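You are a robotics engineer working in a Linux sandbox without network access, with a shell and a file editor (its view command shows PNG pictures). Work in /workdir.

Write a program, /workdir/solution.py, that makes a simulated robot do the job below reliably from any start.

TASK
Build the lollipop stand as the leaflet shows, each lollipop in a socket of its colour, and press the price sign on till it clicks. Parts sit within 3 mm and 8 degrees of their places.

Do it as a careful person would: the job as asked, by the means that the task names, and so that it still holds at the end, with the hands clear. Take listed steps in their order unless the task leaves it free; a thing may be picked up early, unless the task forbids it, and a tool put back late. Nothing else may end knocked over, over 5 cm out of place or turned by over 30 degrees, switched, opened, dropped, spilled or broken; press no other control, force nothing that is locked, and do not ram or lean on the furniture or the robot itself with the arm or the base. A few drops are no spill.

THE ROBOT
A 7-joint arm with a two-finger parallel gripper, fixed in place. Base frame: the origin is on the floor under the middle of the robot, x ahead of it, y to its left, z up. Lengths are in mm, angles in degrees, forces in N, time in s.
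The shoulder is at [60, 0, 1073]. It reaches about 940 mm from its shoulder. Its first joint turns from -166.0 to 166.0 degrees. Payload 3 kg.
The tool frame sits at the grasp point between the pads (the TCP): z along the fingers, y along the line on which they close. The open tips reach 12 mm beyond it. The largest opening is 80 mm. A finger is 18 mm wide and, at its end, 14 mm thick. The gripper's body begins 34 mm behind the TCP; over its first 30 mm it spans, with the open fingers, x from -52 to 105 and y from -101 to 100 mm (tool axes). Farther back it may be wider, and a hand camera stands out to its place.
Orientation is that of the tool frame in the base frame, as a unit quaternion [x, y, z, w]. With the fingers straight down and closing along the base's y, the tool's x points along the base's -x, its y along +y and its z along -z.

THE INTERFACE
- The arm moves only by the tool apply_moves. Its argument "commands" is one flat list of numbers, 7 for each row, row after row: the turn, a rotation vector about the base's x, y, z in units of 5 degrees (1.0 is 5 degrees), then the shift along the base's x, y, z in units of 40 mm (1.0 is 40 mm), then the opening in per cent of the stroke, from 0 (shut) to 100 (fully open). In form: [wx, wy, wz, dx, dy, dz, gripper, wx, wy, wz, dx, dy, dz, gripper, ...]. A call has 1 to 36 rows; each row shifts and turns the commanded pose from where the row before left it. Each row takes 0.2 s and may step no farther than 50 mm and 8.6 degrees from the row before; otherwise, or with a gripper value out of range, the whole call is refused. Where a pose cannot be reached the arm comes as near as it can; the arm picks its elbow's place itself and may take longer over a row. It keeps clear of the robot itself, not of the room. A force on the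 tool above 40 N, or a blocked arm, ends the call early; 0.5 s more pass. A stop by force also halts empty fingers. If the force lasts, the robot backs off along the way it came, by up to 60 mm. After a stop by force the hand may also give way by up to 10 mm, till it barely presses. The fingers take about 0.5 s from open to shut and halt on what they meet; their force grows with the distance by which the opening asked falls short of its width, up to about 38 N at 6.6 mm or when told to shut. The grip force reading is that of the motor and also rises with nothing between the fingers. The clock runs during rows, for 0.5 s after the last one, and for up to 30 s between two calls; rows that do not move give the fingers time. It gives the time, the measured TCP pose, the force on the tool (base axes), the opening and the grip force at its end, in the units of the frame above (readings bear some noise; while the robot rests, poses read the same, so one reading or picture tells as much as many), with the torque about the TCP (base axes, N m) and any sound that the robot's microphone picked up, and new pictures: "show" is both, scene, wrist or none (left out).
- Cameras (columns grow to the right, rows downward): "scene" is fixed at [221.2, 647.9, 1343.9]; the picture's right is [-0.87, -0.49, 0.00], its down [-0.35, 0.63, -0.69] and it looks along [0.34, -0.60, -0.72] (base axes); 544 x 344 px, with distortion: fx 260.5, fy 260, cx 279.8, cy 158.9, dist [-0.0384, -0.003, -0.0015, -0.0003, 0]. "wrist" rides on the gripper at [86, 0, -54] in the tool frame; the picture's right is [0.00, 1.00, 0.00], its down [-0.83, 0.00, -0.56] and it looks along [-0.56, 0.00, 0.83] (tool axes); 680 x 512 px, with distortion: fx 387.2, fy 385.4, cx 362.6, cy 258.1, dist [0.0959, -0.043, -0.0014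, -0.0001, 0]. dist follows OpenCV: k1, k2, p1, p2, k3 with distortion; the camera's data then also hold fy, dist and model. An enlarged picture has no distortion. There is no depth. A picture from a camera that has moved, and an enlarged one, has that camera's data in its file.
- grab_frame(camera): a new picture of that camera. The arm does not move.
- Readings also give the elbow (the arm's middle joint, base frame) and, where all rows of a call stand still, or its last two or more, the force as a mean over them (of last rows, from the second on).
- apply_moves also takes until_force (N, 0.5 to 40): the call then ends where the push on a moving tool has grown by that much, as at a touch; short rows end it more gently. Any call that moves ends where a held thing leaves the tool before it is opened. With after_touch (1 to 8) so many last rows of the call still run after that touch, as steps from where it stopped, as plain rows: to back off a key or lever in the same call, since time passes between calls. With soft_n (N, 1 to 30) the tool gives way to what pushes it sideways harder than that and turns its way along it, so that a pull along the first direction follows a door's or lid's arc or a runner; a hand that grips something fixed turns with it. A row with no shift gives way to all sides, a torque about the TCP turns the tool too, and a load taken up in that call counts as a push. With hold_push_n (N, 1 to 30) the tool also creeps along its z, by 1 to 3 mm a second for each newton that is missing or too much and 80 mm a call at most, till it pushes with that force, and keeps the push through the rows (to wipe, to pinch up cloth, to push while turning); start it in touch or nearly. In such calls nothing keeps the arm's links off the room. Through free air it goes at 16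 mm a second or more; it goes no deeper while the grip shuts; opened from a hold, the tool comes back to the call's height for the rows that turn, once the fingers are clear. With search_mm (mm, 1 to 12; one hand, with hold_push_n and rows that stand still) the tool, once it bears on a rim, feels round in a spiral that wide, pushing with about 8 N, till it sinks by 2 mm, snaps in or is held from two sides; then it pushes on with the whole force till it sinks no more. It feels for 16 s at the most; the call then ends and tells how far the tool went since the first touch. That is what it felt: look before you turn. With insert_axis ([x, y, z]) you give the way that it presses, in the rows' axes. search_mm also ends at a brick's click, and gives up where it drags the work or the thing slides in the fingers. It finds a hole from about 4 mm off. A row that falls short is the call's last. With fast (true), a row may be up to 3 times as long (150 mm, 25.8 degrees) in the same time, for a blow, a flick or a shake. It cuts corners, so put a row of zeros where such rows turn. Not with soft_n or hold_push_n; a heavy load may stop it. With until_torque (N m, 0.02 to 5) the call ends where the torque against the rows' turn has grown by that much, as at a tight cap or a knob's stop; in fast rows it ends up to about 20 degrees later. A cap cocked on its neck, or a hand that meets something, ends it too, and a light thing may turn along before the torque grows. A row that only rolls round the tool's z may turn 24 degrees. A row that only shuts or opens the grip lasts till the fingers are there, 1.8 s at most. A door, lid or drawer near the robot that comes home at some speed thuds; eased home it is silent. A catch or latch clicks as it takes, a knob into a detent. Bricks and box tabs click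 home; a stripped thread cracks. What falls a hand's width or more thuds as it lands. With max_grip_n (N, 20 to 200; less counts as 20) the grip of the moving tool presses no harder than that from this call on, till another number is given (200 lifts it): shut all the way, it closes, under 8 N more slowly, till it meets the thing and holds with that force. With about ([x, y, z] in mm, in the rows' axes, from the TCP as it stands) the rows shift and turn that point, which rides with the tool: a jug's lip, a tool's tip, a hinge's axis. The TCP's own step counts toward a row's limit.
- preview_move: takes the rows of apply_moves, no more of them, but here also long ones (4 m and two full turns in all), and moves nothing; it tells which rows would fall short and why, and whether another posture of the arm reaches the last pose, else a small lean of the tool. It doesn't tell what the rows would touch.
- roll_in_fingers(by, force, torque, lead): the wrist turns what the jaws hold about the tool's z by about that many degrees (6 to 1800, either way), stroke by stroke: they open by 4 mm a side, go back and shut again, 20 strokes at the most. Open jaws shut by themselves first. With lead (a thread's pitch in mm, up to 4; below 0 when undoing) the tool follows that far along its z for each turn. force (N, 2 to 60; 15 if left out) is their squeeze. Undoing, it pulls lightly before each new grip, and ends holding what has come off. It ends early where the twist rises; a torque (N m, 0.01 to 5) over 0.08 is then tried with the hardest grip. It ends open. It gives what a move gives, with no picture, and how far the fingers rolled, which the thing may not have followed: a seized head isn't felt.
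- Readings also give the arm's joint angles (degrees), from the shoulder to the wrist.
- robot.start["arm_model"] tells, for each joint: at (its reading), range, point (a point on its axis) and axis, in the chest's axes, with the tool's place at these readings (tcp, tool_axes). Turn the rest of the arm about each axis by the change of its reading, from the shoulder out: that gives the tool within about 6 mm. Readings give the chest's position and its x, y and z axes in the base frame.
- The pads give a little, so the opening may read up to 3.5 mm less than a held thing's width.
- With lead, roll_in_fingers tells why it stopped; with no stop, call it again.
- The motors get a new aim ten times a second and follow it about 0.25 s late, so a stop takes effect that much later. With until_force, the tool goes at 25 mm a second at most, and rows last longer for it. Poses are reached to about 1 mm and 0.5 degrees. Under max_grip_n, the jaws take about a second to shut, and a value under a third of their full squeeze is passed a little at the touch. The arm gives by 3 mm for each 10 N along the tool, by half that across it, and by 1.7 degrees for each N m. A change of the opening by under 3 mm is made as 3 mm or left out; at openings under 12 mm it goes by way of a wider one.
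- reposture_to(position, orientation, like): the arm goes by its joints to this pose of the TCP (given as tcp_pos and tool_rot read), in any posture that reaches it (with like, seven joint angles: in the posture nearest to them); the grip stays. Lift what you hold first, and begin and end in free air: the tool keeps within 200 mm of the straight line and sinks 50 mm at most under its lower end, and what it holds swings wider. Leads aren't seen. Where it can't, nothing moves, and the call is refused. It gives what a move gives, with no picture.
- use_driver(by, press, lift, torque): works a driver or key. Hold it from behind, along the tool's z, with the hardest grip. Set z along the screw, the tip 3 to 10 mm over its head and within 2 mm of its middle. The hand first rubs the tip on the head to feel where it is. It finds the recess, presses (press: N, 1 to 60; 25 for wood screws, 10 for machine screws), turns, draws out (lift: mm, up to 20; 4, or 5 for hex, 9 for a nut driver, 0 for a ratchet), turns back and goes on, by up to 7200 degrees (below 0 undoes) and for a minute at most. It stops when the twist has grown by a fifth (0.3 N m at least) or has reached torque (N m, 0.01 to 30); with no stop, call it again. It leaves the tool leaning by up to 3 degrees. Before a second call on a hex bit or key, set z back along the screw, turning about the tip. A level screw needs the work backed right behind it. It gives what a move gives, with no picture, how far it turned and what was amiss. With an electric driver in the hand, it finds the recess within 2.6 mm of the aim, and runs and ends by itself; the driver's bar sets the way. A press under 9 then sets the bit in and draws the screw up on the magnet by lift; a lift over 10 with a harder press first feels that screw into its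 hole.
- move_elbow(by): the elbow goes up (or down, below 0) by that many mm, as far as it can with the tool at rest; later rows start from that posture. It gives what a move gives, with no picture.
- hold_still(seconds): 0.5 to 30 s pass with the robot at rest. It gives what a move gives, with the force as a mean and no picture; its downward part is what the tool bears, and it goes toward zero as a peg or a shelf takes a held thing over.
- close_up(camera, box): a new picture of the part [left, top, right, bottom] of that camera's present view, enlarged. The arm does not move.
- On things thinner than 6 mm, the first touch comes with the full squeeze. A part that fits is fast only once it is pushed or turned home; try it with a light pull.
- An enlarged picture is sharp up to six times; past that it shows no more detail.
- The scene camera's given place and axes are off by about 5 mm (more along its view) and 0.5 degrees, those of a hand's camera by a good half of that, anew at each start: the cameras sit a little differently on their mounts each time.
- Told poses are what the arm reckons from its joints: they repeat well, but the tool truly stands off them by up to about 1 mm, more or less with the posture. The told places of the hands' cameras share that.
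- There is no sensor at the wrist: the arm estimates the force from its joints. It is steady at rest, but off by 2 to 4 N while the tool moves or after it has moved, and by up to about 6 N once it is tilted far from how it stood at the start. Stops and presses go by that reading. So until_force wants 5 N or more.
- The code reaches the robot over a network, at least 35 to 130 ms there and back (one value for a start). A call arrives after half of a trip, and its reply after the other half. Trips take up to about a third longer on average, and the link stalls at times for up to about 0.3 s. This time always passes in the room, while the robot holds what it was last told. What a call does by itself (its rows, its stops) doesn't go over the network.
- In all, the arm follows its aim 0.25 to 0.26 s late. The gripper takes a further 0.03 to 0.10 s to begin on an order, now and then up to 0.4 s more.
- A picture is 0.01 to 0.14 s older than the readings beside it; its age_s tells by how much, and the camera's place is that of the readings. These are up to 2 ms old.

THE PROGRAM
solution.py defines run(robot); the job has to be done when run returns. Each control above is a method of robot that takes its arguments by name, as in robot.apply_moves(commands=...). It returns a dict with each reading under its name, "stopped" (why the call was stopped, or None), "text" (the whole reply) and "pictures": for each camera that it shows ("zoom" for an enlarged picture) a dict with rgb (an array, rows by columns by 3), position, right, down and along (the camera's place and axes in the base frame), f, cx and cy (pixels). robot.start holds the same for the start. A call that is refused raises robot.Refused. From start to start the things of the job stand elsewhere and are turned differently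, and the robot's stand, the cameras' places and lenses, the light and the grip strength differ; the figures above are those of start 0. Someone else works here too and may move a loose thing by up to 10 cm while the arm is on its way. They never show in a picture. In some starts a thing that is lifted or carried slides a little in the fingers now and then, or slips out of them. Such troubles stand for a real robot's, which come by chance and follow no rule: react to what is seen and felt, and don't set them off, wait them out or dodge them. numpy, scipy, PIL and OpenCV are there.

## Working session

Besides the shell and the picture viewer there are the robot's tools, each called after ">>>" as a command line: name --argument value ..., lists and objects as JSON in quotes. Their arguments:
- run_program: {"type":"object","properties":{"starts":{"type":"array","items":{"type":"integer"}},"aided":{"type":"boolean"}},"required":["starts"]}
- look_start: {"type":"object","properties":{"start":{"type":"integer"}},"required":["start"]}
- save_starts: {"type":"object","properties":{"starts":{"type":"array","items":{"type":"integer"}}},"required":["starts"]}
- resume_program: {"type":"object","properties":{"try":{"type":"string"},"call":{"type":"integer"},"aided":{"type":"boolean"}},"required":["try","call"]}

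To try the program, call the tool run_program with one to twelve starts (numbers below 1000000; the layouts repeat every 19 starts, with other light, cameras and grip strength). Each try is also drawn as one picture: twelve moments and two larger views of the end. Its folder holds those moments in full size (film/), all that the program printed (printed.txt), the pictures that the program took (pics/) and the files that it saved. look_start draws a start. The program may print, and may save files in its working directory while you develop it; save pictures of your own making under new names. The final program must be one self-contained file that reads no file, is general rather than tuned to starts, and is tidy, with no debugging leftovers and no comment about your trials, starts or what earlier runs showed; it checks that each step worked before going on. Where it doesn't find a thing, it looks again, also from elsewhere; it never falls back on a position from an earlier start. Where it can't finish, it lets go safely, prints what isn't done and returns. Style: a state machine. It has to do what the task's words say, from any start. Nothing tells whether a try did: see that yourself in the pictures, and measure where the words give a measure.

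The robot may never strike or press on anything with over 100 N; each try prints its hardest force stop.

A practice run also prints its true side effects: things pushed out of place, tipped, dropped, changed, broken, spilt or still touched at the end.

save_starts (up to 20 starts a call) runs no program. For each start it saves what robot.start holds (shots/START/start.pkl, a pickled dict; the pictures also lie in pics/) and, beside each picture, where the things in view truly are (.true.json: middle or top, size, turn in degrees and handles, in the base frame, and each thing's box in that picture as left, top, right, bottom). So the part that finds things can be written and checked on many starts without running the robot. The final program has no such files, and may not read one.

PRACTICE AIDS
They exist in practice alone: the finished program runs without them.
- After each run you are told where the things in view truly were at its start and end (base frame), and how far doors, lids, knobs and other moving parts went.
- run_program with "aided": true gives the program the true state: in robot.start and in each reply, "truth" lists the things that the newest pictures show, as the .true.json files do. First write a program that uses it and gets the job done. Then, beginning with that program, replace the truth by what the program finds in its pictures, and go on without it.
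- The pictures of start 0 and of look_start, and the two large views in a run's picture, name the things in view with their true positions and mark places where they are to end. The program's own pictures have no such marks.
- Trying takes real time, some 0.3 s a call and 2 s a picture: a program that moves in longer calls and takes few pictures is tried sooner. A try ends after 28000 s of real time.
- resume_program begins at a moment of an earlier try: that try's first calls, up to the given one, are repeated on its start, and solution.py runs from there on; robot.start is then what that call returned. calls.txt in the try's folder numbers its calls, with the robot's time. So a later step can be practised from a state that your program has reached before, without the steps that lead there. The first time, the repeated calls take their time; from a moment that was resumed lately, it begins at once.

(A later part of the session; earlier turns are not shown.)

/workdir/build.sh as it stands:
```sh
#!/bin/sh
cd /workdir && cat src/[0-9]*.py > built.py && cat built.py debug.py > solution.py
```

View /workdir/tmp/v.png

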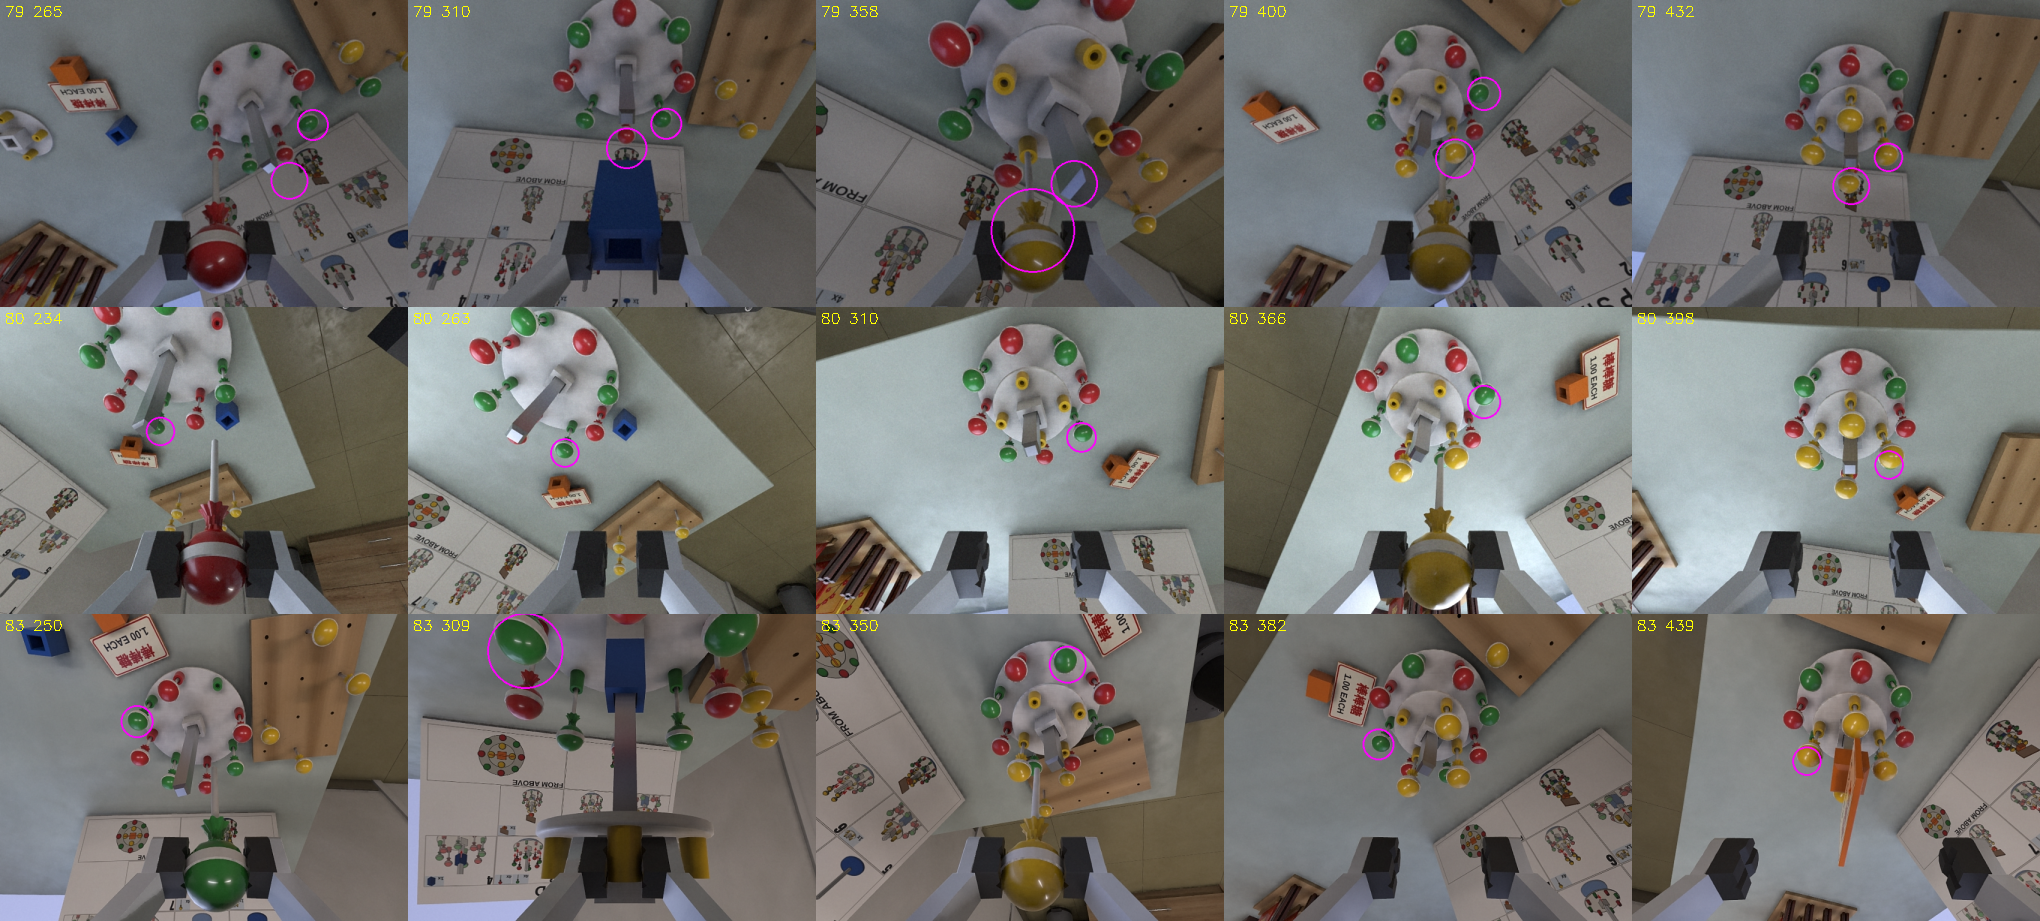

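View /workdir/tmp/v2.png

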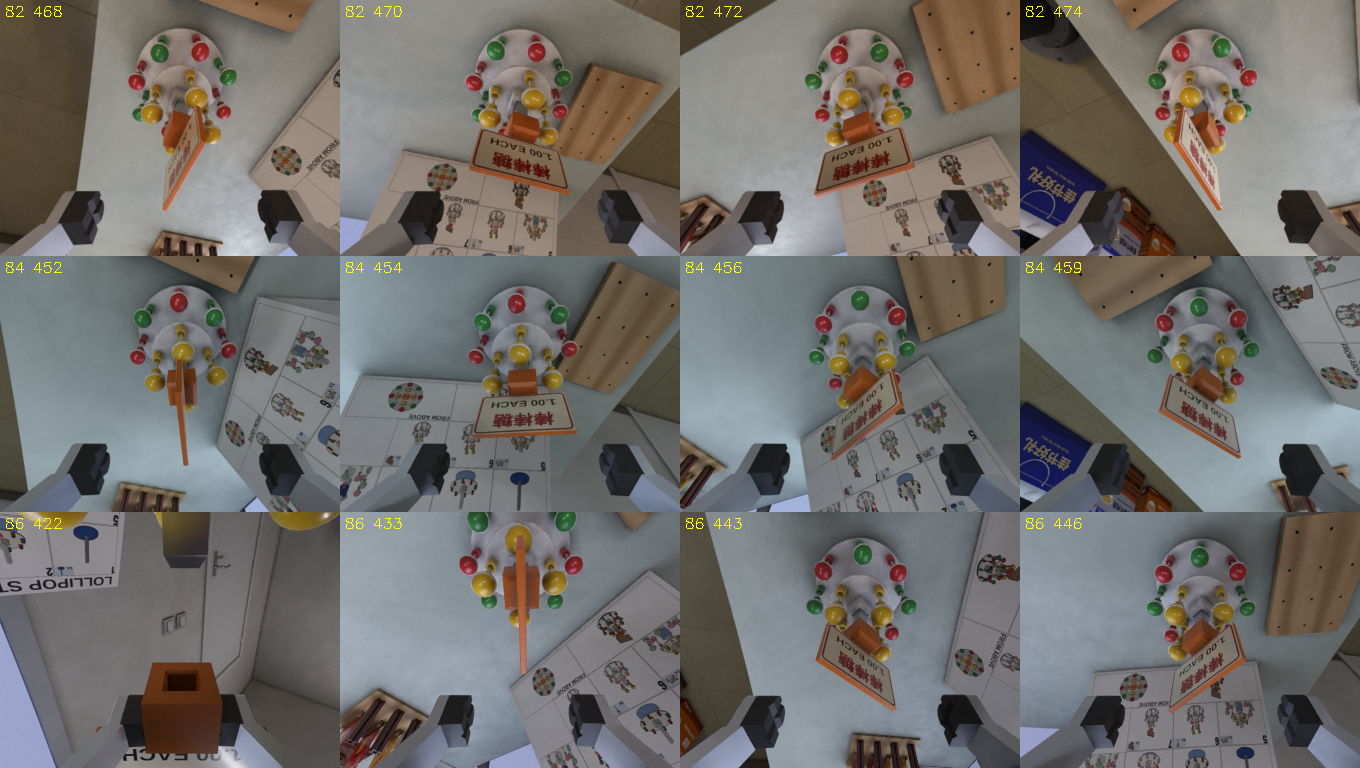

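```bash
cd /workdir && sed -n 1,200p src/55_arm.py
```

```text
# ---------------------------------------------------------------------------- the arm

class Setback(Exception):
    """A step didn't work. The job goes on from a new look and a new plan."""


class Impasse(Exception):
    """The job can't be finished."""


class Arm:
    """The robot's controls, in poses and mm, and what its hand holds."""

    def __init__(self, robot):
        self.robot = robot
        self.kinematics = Kinematics(robot.start)
        self.mount = NOMINAL_MOUNT  # The camera's pose in the tool frame.
        self.opening = FULL_OPENING
        self.held, self.grip = None, None  # A thing, and its pose in the tool frame.
        self.clicks = 0
        self.note(robot.start, None)

    def note(self, reply, aim):
        self.pose = frame(Rotation.from_quat(reply["tool_rot"]).as_matrix(), reply["tcp_pos"])
        self.joints = np.array(reply["joint angles"])
        self.width = reply["gripper_width"]
        self.stopped = reply["stopped"]
        self.clicks += "snap" in (reply.get("heard") or "")
        give = 0.6 * norm(reply["ft_force"])
        arrived = aim is not None and not self.stopped and distance(aim, self.pose) < 4 + give
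        self.aim = aim if arrived else self.pose
        if self.held:
            self.held.pose = self.pose @ self.grip
        if self.has_lost_hold():
            raise Setback(f"the {self.held.kind.name} slipped out of the fingers")
        return arrived

    def has_lost_hold(self):
        return self.held is not None and self.width < self.held.kind.widths[0]

    def follow(self, poses, **options):
        """Goes through poses, one row each; tells whether the tool reached the last."""
        percent = 100 * self.opening / FULL_OPENING
        rows = [(*rotation_between(a, b) / 5, *(b - a)[:3, 3] / 40, percent)
                for a, b in zip([self.aim] + poses, poses)]
        reply = self.robot.apply_moves(commands=np.ravel(rows).tolist(), **options)
        return self.note(reply, poses[-1])

    def move(self, goal, step=40, **options):
        """Goes straight to a pose; in short steps if the arm balks near the robot's body."""
        for length in (step, 3):
            angle = norm(rotation_between(self.aim, goal))
            rows = max(distance(self.aim, goal) / length, angle / 5)
            if self.follow(between(self.aim, goal, min(int(rows), 35) + 2)[1:], **options):
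                return
            if "body" not in (self.stopped or ""):
                break
        raise Setback(f"the hand fell short of its aim ({self.stopped})")

    def lower(self, goal, heights, force):
        """Comes down through heights above a pose till it touches; gives its height then."""
        self.follow([shift(z=height) @ goal for height in heights], until_force=force)
        return (self.pose - goal)[2, 3]

    def jump(self, goal):
        """Goes to a pose by the joints; in two legs if the arm finds no way in one."""
        joints = self.kinematics.inverse(goal[None])[0]
        try:
            self.reposture(goal, joints[0])
        except self.robot.Refused:
            halfway = self.kinematics.forward((self.joints + joints) / 2)[0][0]
            halfway[2, 3] = max(self.pose[2, 3], goal[2, 3]) + 20
            self.reposture(halfway, (self.joints + joints[0]) / 2)
            self.reposture(goal, joints[0])

    def reposture(self, goal, joints):
        orientation = Rotation.from_matrix(goal[:3, :3]).as_quat()
        reply = self.robot.reposture_to(position=goal[:3, 3].tolist(),
                                        orientation=orientation.tolist(), like=joints.tolist())
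        if not self.note(reply, goal):
            raise Setback(f"the arm fell short of its aim ({self.stopped})")

    def open(self, opening):
        self.held, self.opening = None, opening
        self.follow([self.aim] * 2)

    def loosen(self):
        """Frees the fingers of whatever they may have caught."""
        self.open(max(self.opening, min(self.width + 12, FULL_OPENING)))

    def take(self, thing):
        self.open(0)
        if not thing.kind.widths[0] < self.width < thing.kind.widths[1]:
            raise Setback(f"the fingers missed the {thing.kind.name}")
        self.held, self.grip = thing, inv(thing.kind.hang(inv(thing.pose) @ self.pose))

    def look(self, window=None):
        """A view from the wrist, enlarged if a window of pixels is given."""
        if window is None:
            picture = self.robot.grab_frame(camera="wrist")["pictures"]["wrist"]
        else:
            reply = self.robot.close_up(camera="wrist", box=[int(edge) for edge in window])
            picture = reply["pictures"]["zoom"]
        self.pose = camera_pose(picture) @ inv(NOMINAL_MOUNT)
        if self.held:
            self.held.pose = self.pose @ self.grip
        return View(picture, self.pose @ self.mount, [(fingers(round(self.width)), self.pose)])
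```

```bash
cd /workdir && cat src/60_job.py
```

```text
# ---------------------------------------------------------------------------- the job

State = Enum("State", "CALIBRATE SURVEY STUDY SEARCH CHOOSE PICK CARRY PLACE CHECK PRESS "
                      "INSPECT RECOVER GIVE_UP DONE")
FINGER_WINDOWS = [(130, 340, 345, 512), (380, 340, 595, 512)]
SHOULDER_HEIGHT = 1073.0
FOOT_LIFT = 12.0  # The arm sags by about a third of this under the foot.
MOST_STEPS, MOST_SETBACKS = 400, 30
# Offsets for one attempt after another to put a part in: towards the camera, and across.
NUDGES = [(0, 0), (-1.3, 0), (1.3, 0), (0, 1.5), (0, -1.5), (2.3, 0)]
POLE_BIAS = 0.5  # Towards the camera: a hub forgives an error that way more than the opposite one.


def lookout(direction, reach, height, tilt, facing=None):
    """A pose for looking round, high above the table."""
    place = SHOULDER + reach * level(direction) + (SHOULDER_HEIGHT + height) * UP
    return shift(*place) @ hand(direction if facing is None else facing, tilt)


class Job:
    """The state machine: each state is the method of its name and returns the next state."""

    def __init__(self, robot):
        self.arm = Arm(robot)
        self.scene = Scene()
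        self.planner = Planner(self.arm.kinematics, self.scene)
        self.refusal = robot.Refused
        self.move = None
        self.origin = None  # Where the held thing was taken from,
        self.taken_at = None  # and where the tool was then.
        self.setbacks = 0
        self.snags = 0  # Setbacks since the held thing was taken.
        self.misses = 0  # Tries to put a part in since one last went in.
        self.pressed = False

    def run(self):
        state, steps = State.CALIBRATE, 0
        while state is not State.DONE:
            steps += 1
            stuck = steps > MOST_STEPS or self.setbacks > MOST_SETBACKS
            state = self.step(State.GIVE_UP if stuck else state)
        self.report()

    def step(self, state):
        try:
            return getattr(self, state.name.lower())()
        except (Setback, self.refusal) as setback:
            print(f"Setback in {state.name}: {setback}")
            self.setbacks += 1
            return State.DONE if state is State.GIVE_UP else State.RECOVER
        except Impasse as impasse:
            print(f"Can't go on: {impasse}")
            return State.GIVE_UP

    # ------------------------------------------------------------------------ states

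    def calibrate(self):
        """Finds how the camera sits on the hand from how it sees the fingers."""
        arm = self.arm
        forward = 15 * (self.setbacks % 4)
        arm.move(shift(forward, 0, max(SHOULDER_HEIGHT + 80 - arm.pose[2, 3], 0)) @ arm.pose)
        fits = []
        for direction in (40, 10, 70, 25, 55):
            arm.jump(lookout(direction, 500, 90, -25))
            views = [arm.look(window) for window in FINGER_WINDOWS]
            for view in views:
                view.pose, view.blockers = NOMINAL_MOUNT, []
            for offset in [(0, 0, 0), *itertools.product((-2, 2), (-3, 3), (-4, 4))]:
                guess = NOMINAL_MOUNT @ shift(*offset) @ inv(NOMINAL_MOUNT)
                fits.append(align(fingers(arm.width), guess, views, (2.5, 2.5, 4, 0.25, 0.25, 0.25),
                                  pivot=NOMINAL_MOUNT))
            if best_of(fits).score > 0.68:
                break
        if best_of(fits).score > 0.45:
            arm.mount = inv(best_of(fits).pose) @ NOMINAL_MOUNT
        return State.SURVEY

    def survey(self):
        """Looks over the whole table, and at the leaflet that stands behind the foot."""
        scene, views = self.scene, []
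        for directions in ((105, 75, 45, 15, -15), (-40, -70, -100), (0, 30, 60, 90)):
            views += [self.look_from(lookout(direction, 430, 137, -7)) for direction in directions]
            scene.measure_table(views)
            if scene.table and scene.find(FOOT, views):
                break
        else:
            raise Impasse("the foot is nowhere to be seen")
        for kind in scene.missing():
            scene.find(kind, views)
        pairs = list(zip(views, views[1:]))
        for swing in (0, 20, -20):
            facing = bearing(scene.one(FOOT).middle) + swing
            pairs.append([self.look_from(lookout(facing + side, 450, 137, 18, facing))
                          for side in (-13, 13)])
            if scene.find_clutter(pairs):
                break
        scene.mark_ground()
        return State.STUDY

    def study(self):
        """Looks at the stand from two sides, for its exact place and the turn of its pole."""
        scene, arm = self.scene, self.arm
        anchor, views = scene.anchor(), []
        for aside in (-40, 40, 0, -75, 75):
            view = self.look_from(self.viewpoint(anchor.middle, aside))
            if not scene.refit(anchor, [view], flat(5, 4)) and not scene.find_again(anchor, [view]):
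                continue
            views.append(view)
            if anchor.kind is FOOT:
                top = apply(anchor.pose, (0, 0, POLE_TOP - 8))
                views.append(arm.look(view.window_round(top, 4)))
            if anchor.kind is not FOOT or len(views) > 2 and scene.settle_foot(views):
                scene.stand_in_doubt = False
                return State.CARRY if arm.held else State.CHOOSE
        raise Setback("the stand can't be made out")

    def search(self):
        """Looks for what is missing: first where it was last, then all over the table."""
        scene = self.scene
        start = scene.one(FOOT).pose[:3, 3] if scene.last_loss is None else scene.last_loss
        corners = thinned(scene.grid(40), -norm(scene.grid(40) - start, axis=1), 190)
        stations = [(start, (-45, 45)), (start, (-90, 0, 90))] + [(c, (-45, 45)) for c in corners]
        for point, asides in stations:
            poses = [self.planner.viewpoint(point, aside) for aside in asides]
            views = [self.look_from(pose) for pose in poses if pose is not None]
            for kind in scene.missing():
                scene.find_lost(kind, views)
            for view in views:
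                scene.refresh(view)
            if not scene.needs_search():
                return State.CHOOSE
        raise Impasse("not found: " + ", ".join(kind.name for kind in scene.missing()))

    def choose(self):
        scene = self.scene
        if scene.stand_in_doubt:
            return State.STUDY
        if scene.needs_search():
            return State.SEARCH
        if not scene.open_slots():
            return State.INSPECT if self.pressed else State.PRESS
        self.move = self.planner.next_move()
        if not self.move:
            raise Impasse(f"no room or reach for the {scene.open_slots()[0].kind.name}")
        return State.PICK

    def pick(self):
        scene, arm = self.scene, self.arm
        thing, grasp = self.move.thing, self.move.grasp
        view = self.look_down(thing.middle, perch(thing.pose @ grasp, scene.table))
        if not scene.refresh(view):
            return State.CHOOSE
        goal = thing.pose @ grasp
        self.planner.tried.append(goal)
        self.travel(perch(goal, scene.table))
        arm.opening = thing.kind.opening
        arm.move(shift(z=max(50, scene.table + 115 - goal[2, 3])) @ goal)
        view = arm.look()
        if not (scene.refresh(view) and scene.refit(thing, [view], flat(1.5, 2), thing.kind.shape)):
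            raise Setback(f"the {thing.kind.name} or a neighbour isn't where it was")
        goal = thing.pose @ grasp
        arm.move(shift(z=(arm.aim - goal)[2, 3]) @ goal)
        arm.move(goal, step=5, until_force=7)
        arm.take(thing)
        self.origin, self.taken_at, self.snags = thing.pose, goal, 0
        arm.move(shift(z=FOOT_LIFT if thing.kind is FOOT else 30) @ arm.aim, step=10)
        if thing.kind is not FOOT:
            arm.move(perch(arm.aim, scene.table))
        self.planner.tried.pop()
        return State.CARRY

    def carry(self):
        """Takes the held thing to above its place, and makes sure that all is as it was there."""
        scene, arm, move = self.scene, self.arm, self.move
        if move.thing.kind is FOOT:
            arm.move(shift(z=FOOT_LIFT) @ move.place @ inv(arm.grip), step=8, until_force=12)
            return State.PLACE
        move = self.move = self.planner.placing(move, arm.grip)
        if move.cost == np.inf:
            raise Setback(f"the place for the {move.thing.kind.name} is out of reach")
        view, grip = self.look_from(perch(move.place @ move.grasp, scene.table)), arm.grip
        self.refit_grip(view)
        scene.refresh(view, arm.held)
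        if scene.stand_in_doubt:
            return State.STUDY
        return State.PLACE if close(grip, arm.grip, 6, 7) else State.CARRY

    def place(self):
        arm, move = self.arm, self.move
        self.planner.tried.append(move.place @ inv(arm.grip))
        if move.slot:
            self.insert(move.slot)
            move.thing.askew = False
        else:
            self.put_down(move.place)
        self.planner.tried.pop()
        if move.slot and move.slot.host is not BLOCK:
            move.thing.slot = move.slot
        else:
            move.thing.moves += 1
        if move.thing.kind.righted:
            self.scene.lose(move.thing)
        self.let_go()
        return State.CHECK

    def check(self):
        """Looks whether the thing is where it was put."""
        thing = self.move.thing
        view = self.look_down(thing.middle, self.arm.aim)
        self.scene.refresh(view)
        if thing.slot and not self.scene.seated(thing, [view]):
            self.confirm(thing)
        return State.CHOOSE

    def press(self):
        """Presses on the sign's top edge with shut fingers, ever harder, till it clicks."""
        scene, arm, sign = self.scene, self.arm, self.scene.one(SIGN)
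        pushes = [sign.pose @ push for push in top_grasps(SIGN_HEIGHT, (0, 10), 90, back=12)]
        costs = self.planner.costs([shift(z=15) @ push for push in pushes], Room(scene), 0)
        push = pushes[np.argmin(costs + [0.5, 0, 0.5, 0, 3, 2, 3, 2])]
        self.travel(perch(push, scene.table))
        arm.open(0)
        arm.move(shift(z=15) @ push, step=10, until_force=7)
        for force in (10, 15, 20, 26, 33):
            start = (arm.aim - push)[2, 3]
            arm.lower(push, np.linspace(start, -22, 34)[1:], force)
            if arm.clicks:
                break
        arm.move(perch(push, scene.table))
        if not arm.clicks:
            raise Setback("the sign didn't click")
        self.pressed = True
        return State.INSPECT

    def inspect(self):
        """Looks at the finished stand from several sides till every part was seen in its place."""
        scene = self.scene
        self.arm.open(FULL_OPENING)
        unseen = [thing for thing in scene.things if thing.slot and thing.kind is not SPACER]
        for aside in (-45, 45, 0, -90, 90):
            view = self.look_from(self.viewpoint(scene.one(SPACER).middle, aside))
            scene.refresh(view)
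            unseen = [thing for thing in unseen if not scene.seated(thing, [view])]
            if not unseen:
                return State.DONE
        for thing in unseen:
            self.confirm(thing)
        return State.DONE

    def recover(self):
        """Takes the hand up for a new try. A thing that keeps balking is put back first."""
        scene, arm = self.scene, self.arm
        if scene.ground is None:
            return State.CALIBRATE
        if arm.has_lost_hold():
            self.write_off(arm.held)
            arm.held = None
        self.snags += 1
        if not arm.held:
            arm.loosen()
        elif arm.held.kind is FOOT or self.snags > 4:
            self.set_down()
        elif self.snags > 1 and arm.held.kind.flavour and self.snags < 4:
            self.move = Move(0, arm.held, slot=scene.free_hole(arm.held))
        elif self.snags > 1:
            self.move = Move(0, arm.held, place=self.origin)
        arm.move(perch(arm.aim, scene.table))
        return State.CARRY if arm.held else State.CHOOSE

    def give_up(self):
        """Leaves the hand empty and clear of the work."""
        arm = self.arm
        if arm.held and not arm.has_lost_hold():
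            self.set_down()
        elif self.scene.table:
            arm.loosen()
            arm.move(perch(arm.aim, self.scene.table))
        return State.DONE

    # ------------------------------------------------------------------------ skills

    def travel(self, goal):
        """Goes to a pose high above the table, unless the hand is about there."""
        arm = self.arm
        if close(arm.aim, goal, 6, 4):
            return
        stops = [goal]
        if self.scene.ground is not None:
            stops = self.planner.route(arm.joints, goal, arm.held, arm.grip)
        for stop in stops:
            arm.jump(stop)

    def viewpoint(self, point, aside=0):
        pose = self.planner.viewpoint(point, aside)
        if pose is None:
            raise Setback("there is no pose to look from")
        return pose

    def look_from(self, pose):
        self.travel(pose)
        return self.arm.look()

    def look_down(self, point, pose):
        """A view of a point: from the given pose if it shows from there."""
        x, y, z = apply(inv(pose @ self.arm.mount), point)
        shows = abs(x) < 0.6 * z and -0.5 * z < y < 0.3 * z
        return self.look_from(pose if shows else self.viewpoint(point))

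    def refit_grip(self, view):
        """Measures how the held thing sits in the fingers, in which it may have slid or swung."""
        def fit_from(swing, spread):
            guess = arm.pose @ turn("y", swing) @ arm.grip
            return align(thing.kind.shape, guess, [view], spread, pivot=arm.pose)

        def credit(fit):
            return fit.score * fit.seen ** 0.25

        arm, thing = self.arm, self.arm.held
        fit = fit_from(0, (1, 0.4, 1, 1.5, 2, 1))
        swings = (0,) if fit.score > SURE else range(-30, 31, 6)
        rival = max((fit_from(swing, (4, 1, 4, 5, 6, 4)) for swing in swings), key=credit)
        fit = fit if credit(fit) > 0.9 * credit(rival) else rival
        if fit.score < THERE:
            raise Setback(f"the {thing.kind.name} can't be made out in the fingers")
        thing.pose, arm.grip = fit.pose, inv(arm.pose) @ fit.pose

    def refit_tip(self, view):
        """Measures how a held lollipop leans, from its stick's end in front of the socket."""
        arm, thing = self.arm, self.arm.held
        zoom = arm.look(view.window_round(apply(thing.pose, -STICK * UP), 5))
        hinge = thing.pose[:3, :3].T @ arm.pose[:3, 1]
        guesses = [thing.pose @ twist(np.r_[0, 0, 0, angle * hinge]) for angle in range(-8, 9, 2)]
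        spread = (0.01, 0.01, 0.01, 1.2, 1.2, 0.01)
        fit = best_of(align(TIP, guess, [zoom], spread) for guess in guesses)
        if fit.score > 0.5:
            thing.pose, arm.grip = fit.pose, inv(arm.pose) @ fit.pose

    def line_up(self, slot, spin):
        """Holds the part over its slot and measures both; gives the tool's pose at the seat."""
        scene, arm = self.scene, self.arm
        host = scene.one(slot.host)
        goal = scene.seat(slot) @ spin @ inv(arm.grip)
        for _ in range(3):
            sight = (goal @ arm.mount)[:3, 3] - apply(goal @ arm.grip, -STICK * UP)
            hover = 6 * UP + 4.5 * level(heading(sight)) if slot.kind.flavour else 50 * UP
            arm.move(shift(*slot.depth * UP + hover) @ goal)
            view = arm.look()
            self.refit_grip(view)
            if slot.kind.flavour:
                self.refit_tip(view)
            if not (scene.refit(host, [view], (0.7, 0.7, 0.3, 0.03, 0.03, 0.7), host.kind.shape)
                    or any(scene.seated(t, [view], FOUND) for t in scene.things if t.slot)):
                scene.stand_in_doubt = True
                raise Setback(f"the {host.kind.name} isn't where it was")
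            goal, before = scene.seat(slot) @ spin @ inv(arm.grip), goal
            if close(goal, before, 3, 3):
                break
        return goal

    def insert(self, slot):
        """Puts the held part into its slot; where it meets the rim, it is lined up anew."""
        scene, arm = self.scene, self.arm
        spin = frame(scene.seat(slot)[:3, :3].T @ self.move.place[:3, :3], 0)
        for _ in range(3):
            goal = self.line_up(slot, spin)
            back, across = NUDGES[self.misses % len(NUDGES)]
            axes = turn("z", heading((goal @ arm.mount - scene.seat(slot))[:, 3]))
            goal = shift(*apply(axes, (back + POLE_BIAS * (slot.host is FOOT), across, 0))) @ goal
            self.misses += 1
            end = self.planner.lowest(goal, slot.slide, arm.held) if slot.slide else -3
            entry = max(slot.depth - 9, end)
            arm.move(shift(z=slot.depth + 5) @ goal)
            if arm.lower(goal, np.linspace(slot.depth + 3, entry, 7), 7) > entry + 3:
                continue
            if slot.kind in (LARGE_WHEEL, SMALL_WHEEL):
                goal = self.level_wheel(slot)
            if self.sink(slot, goal, end):
                arm.held.pose, self.misses = scene.seat(slot) @ spin, 0
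                return
        raise Setback(f"the {slot.kind.name} doesn't go in")

    def level_wheel(self, slot):
        """Gives the tool's pose at the seat for a wheel that is just on the pole. It takes a
        look to tell that it is: on the pole's top, it swings up in the fingers almost unfelt."""
        arm = self.arm
        self.refit_grip(arm.look())
        if lean(arm.held.pose) > 3:
            raise Setback(f"the {slot.kind.name} has tipped on the pole's top")
        drop = (arm.held.pose - self.scene.seat(slot))[2, 3]
        return shift(z=-drop) @ upright(arm.held.pose) @ inv(arm.grip)

    def sink(self, slot, goal, end):
        """Lowers the part the rest of the way, yielding sideways where it binds; tells whether
        it can be let go. One that is far down the pole is never pulled back up."""
        arm = self.arm
        heights = np.r_[np.arange(slot.depth - 12, end + 7, -10), end + 4, end + 2, end]
        height = (arm.aim - goal)[2, 3]
        for force in (7, 7, 9, 9):
            if height < max(end + 4, 3):
                return True
            height = arm.lower(goal, heights[heights < height], force)
            goal = shift(z=-height) @ arm.pose
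        return height < max(end + 4, 3, slot.depth - 25)

    def put_down(self, place):
        """Lowers the held thing till it rests at a place."""
        arm = self.arm
        goal = place @ inv(arm.grip)
        arm.move(shift(z=min(30, (arm.aim - goal)[2, 3])) @ goal)
        height = arm.lower(goal, np.arange((arm.aim - goal)[2, 3] - 1, -5, -1.5), 6)
        if height > 6:
            raise Setback(f"something is in the way of the {arm.held.kind.name}")
        arm.held.pose = self.origin
        self.scene.move(arm.held, place)

    def set_down(self):
        """Lowers the held thing till it touches, where it came from, and lets go."""
        arm, thing = self.arm, self.arm.held
        if thing.kind is not FOOT:
            arm.move(perch(arm.aim, self.scene.table))
            self.travel(perch(self.taken_at, self.scene.table))
        arm.lower(arm.aim, np.linspace(0, self.scene.table - thing.cloud[:, 2].min() - 5, 36), 6)
        self.let_go()
        self.write_off(thing)

    def write_off(self, thing):
        """Notes that a thing has left the hand without being put in a known place."""
        if thing.kind is FOOT:
            pose, thing.pose = thing.pose, self.origin
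            self.scene.move(thing, shift(z=self.scene.table - pose[2, 3]) @ upright(pose))
            self.scene.stand_in_doubt = True
        else:
            self.scene.lose(thing)

    def confirm(self, thing):
        """Looks from several sides till a part is seen in its slot."""
        for aside in (-50, 50, 0):
            view = self.look_from(self.viewpoint(thing.middle, aside))
            self.scene.refresh(view)
            if self.scene.seated(thing, [view]):
                return
        self.scene.lose(thing)
        raise Setback(f"the {thing.kind.name} isn't in its place")

    def let_go(self):
        arm, thing = self.arm, self.arm.held
        arm.open(thing.kind.opening)
        if thing.kind.righted or thing.kind is SIGN and thing.slot:
            arm.move(arm.aim @ shift(z=-BACK_OFF), step=12)
        arm.move(shift(z=25) @ arm.aim, step=12)
        arm.move(perch(arm.aim, self.scene.table))

    def report(self):
        filled = [thing.slot for thing in self.scene.things]
        empty = Counter(slot.kind.name for step in LEAFLET for slot in step if slot not in filled)
        for name, count in empty.items():
            print(f"Not done: {count} x {name} is still to be mounted.")
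        if not self.pressed:
            print("Not done: the price sign is still to be pressed on.")
        elif not empty:
            print("The stand is built, and its sign has clicked.")


def run(robot):
    Job(robot).run()
```

View /workdir/runs/031_start89/film.png

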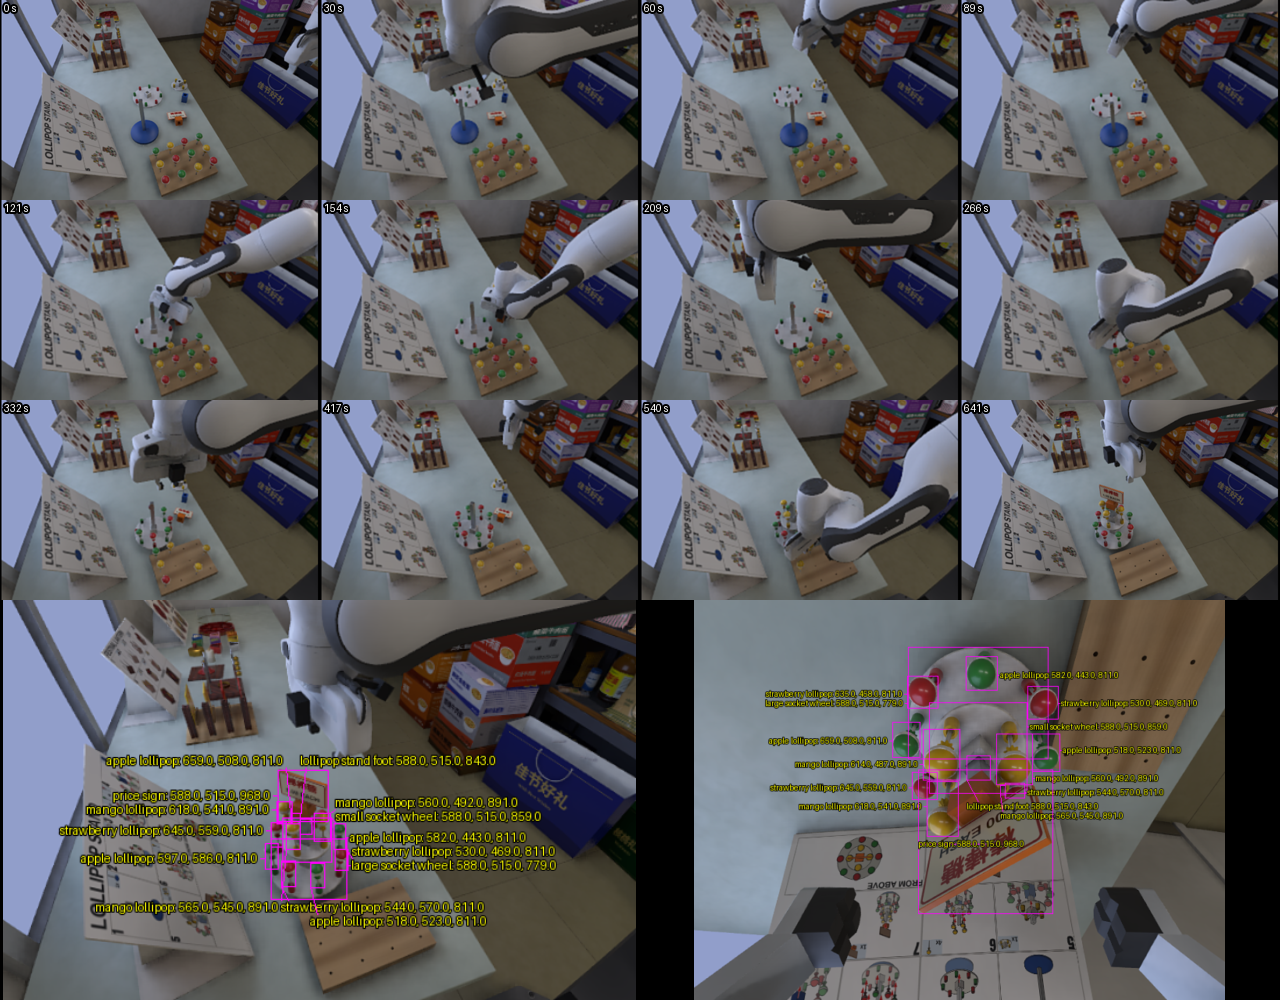

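```bash
cd /workdir && cp built.py final_v7.py && cp -r src src_v7 && ./build.sh && cat debug.py | head -70
```

```text
# ======================= dev only
import pickle, time, sys, traceback
LOG = open('log.txt', 'w')
def say(*a):
    print(*a, file=LOG, flush=True)
def six(T): return np.r_[T[:3, 3], Rotation.from_matrix(T[:3, :3]).as_rotvec(degrees=True)]
def f1(v): return ' '.join('%.1f' % x for x in np.ravel(v))
class Rec:
    def __init__(s, robot):
        s.r = robot; s.start = robot.start; s.Refused = robot.Refused; s.n = 0; s.f = open('calls.pk', 'wb'); s.dump('start', {}, robot.start)
    def dump(s, name, kw, o):
        o = dict(o); o['pictures'] = {k: dict(p, rgb=cv2.imencode('.png', np.uint8(p['rgb']))[1]) for k, p in (o.get('pictures') or {}).items()}
        pickle.dump((name, kw, o), s.f); s.f.flush()
    def __getattr__(s, name):
        def call(**kw):
            s.n += 1
            try: o = getattr(s.r, name)(**kw)
            except s.Refused as e:
                say(s.n, name, 'REFUSED', e); s.dump(name, kw, {'refused': str(e)}); raise
            s.dump(name, kw, o)
            if 'tcp_pos' in o:
                say(' #%d' % s.n, name[:5], len(kw.get('commands', [])) // 7, 't=%.1f' % o['t'], f1(o['tcp_pos']), 'F', f1(o['ft_force']), 'w', o['gripper_width'], 'q', ' '.join('%.0f' % x for x in o['joint angles']), o['stopped'] or '', o.get('heard') or '')
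            else: say(' #%d' % s.n, name)
            return o
        return call
def trace(cls, name, fmt):
    f = getattr(cls, name)
    def g(self, *a, **k):
        pre = fmt(self, a, None, True); r = f(self, *a, **k); m = fmt(self, a, r, pre)
        if m: say(m)
        return r
    setattr(cls, name, g)
def _state(name):
    f = getattr(Job, name)
    def g(self):
        say('==', name.upper(), 'cpu %.0f' % time.process_time(), (self.move.thing.kind.name, 'cost %.1f' % self.move.cost, 'slot' if self.move.slot else 'table') if name == 'pick' else '')
        try: return f(self)
        except Exception as e:
            say('!!', type(e).__name__, e); raise
    setattr(Job, name, g)
for _s in State:
    if _s is not State.DONE: _state(_s.name.lower())
_align = align
TIPS = []
def align(shape, guess, views, spread, blockers=(), pivot=None):
    fit = _align(shape, guess, views, spread, blockers, pivot); fr = sys._getframe(1); who = fr.f_code.co_name
    if who == 'fit': who = fr.f_back.f_code.co_name
    if who == 'fit_from': who = 'refit_grip'
    if who == '<genexpr>' and fr.f_back.f_back.f_code.co_name == 'refit_tip':
        TIPS.append(fit)
        if len(TIPS) == 9:
            th = fr.f_back.f_back.f_locals['thing']; tool = JOB.arm.pose; b = best_of(TIPS)
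            say('    tip s%.2f n%d' % (b.score, b.seen), 'off', f1(tool[:3, :3].T @ (apply(b.pose, -STICK * UP) - apply(th.pose, -STICK * UP))) if b.seen else '', 'in hand', f1(apply(inv(tool) @ b.pose, -STICK * UP)) if b.seen else '', '|', ' '.join('%.0f' % (100 * f.score) for f in TIPS)); TIPS.clear()
    if who in ('refit', 'refresh', 'seated', 'refit_grip', 'settle_foot'):
        th = fr.f_locals.get('thing'); nm = th.kind.name if th else ''
        if fit.pose is None: say('   ', who, nm, 'unseen') if who != 'refresh' else 0
        elif who != 'refresh' or fit.score < 0.55 or distance(guess, fit.pose) > 2.5 or th.slot or th.kind is FOOT:
            P = shift(*guess[:3, 3]) if pivot is None else pivot
            say('   ', who, nm, 's%.2f n%d' % (fit.score, fit.seen), 'at', f1(fit.pose[:3, 3]), 'd', f1(six(inv(P) @ fit.pose @ inv(guess) @ P)))
    return fit
def run(robot):
    t0 = time.time(); job = Job(Rec(robot) if type(robot).__name__ != 'Replay' else robot); globals()['JOB'] = job
    try: job.run()
    except Exception:
        say(traceback.format_exc()); print(traceback.format_exc()[-600:])
    print('setbacks', job.setbacks, 'real %.0f cpu %.0f' % (time.time() - t0, time.process_time()))
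```

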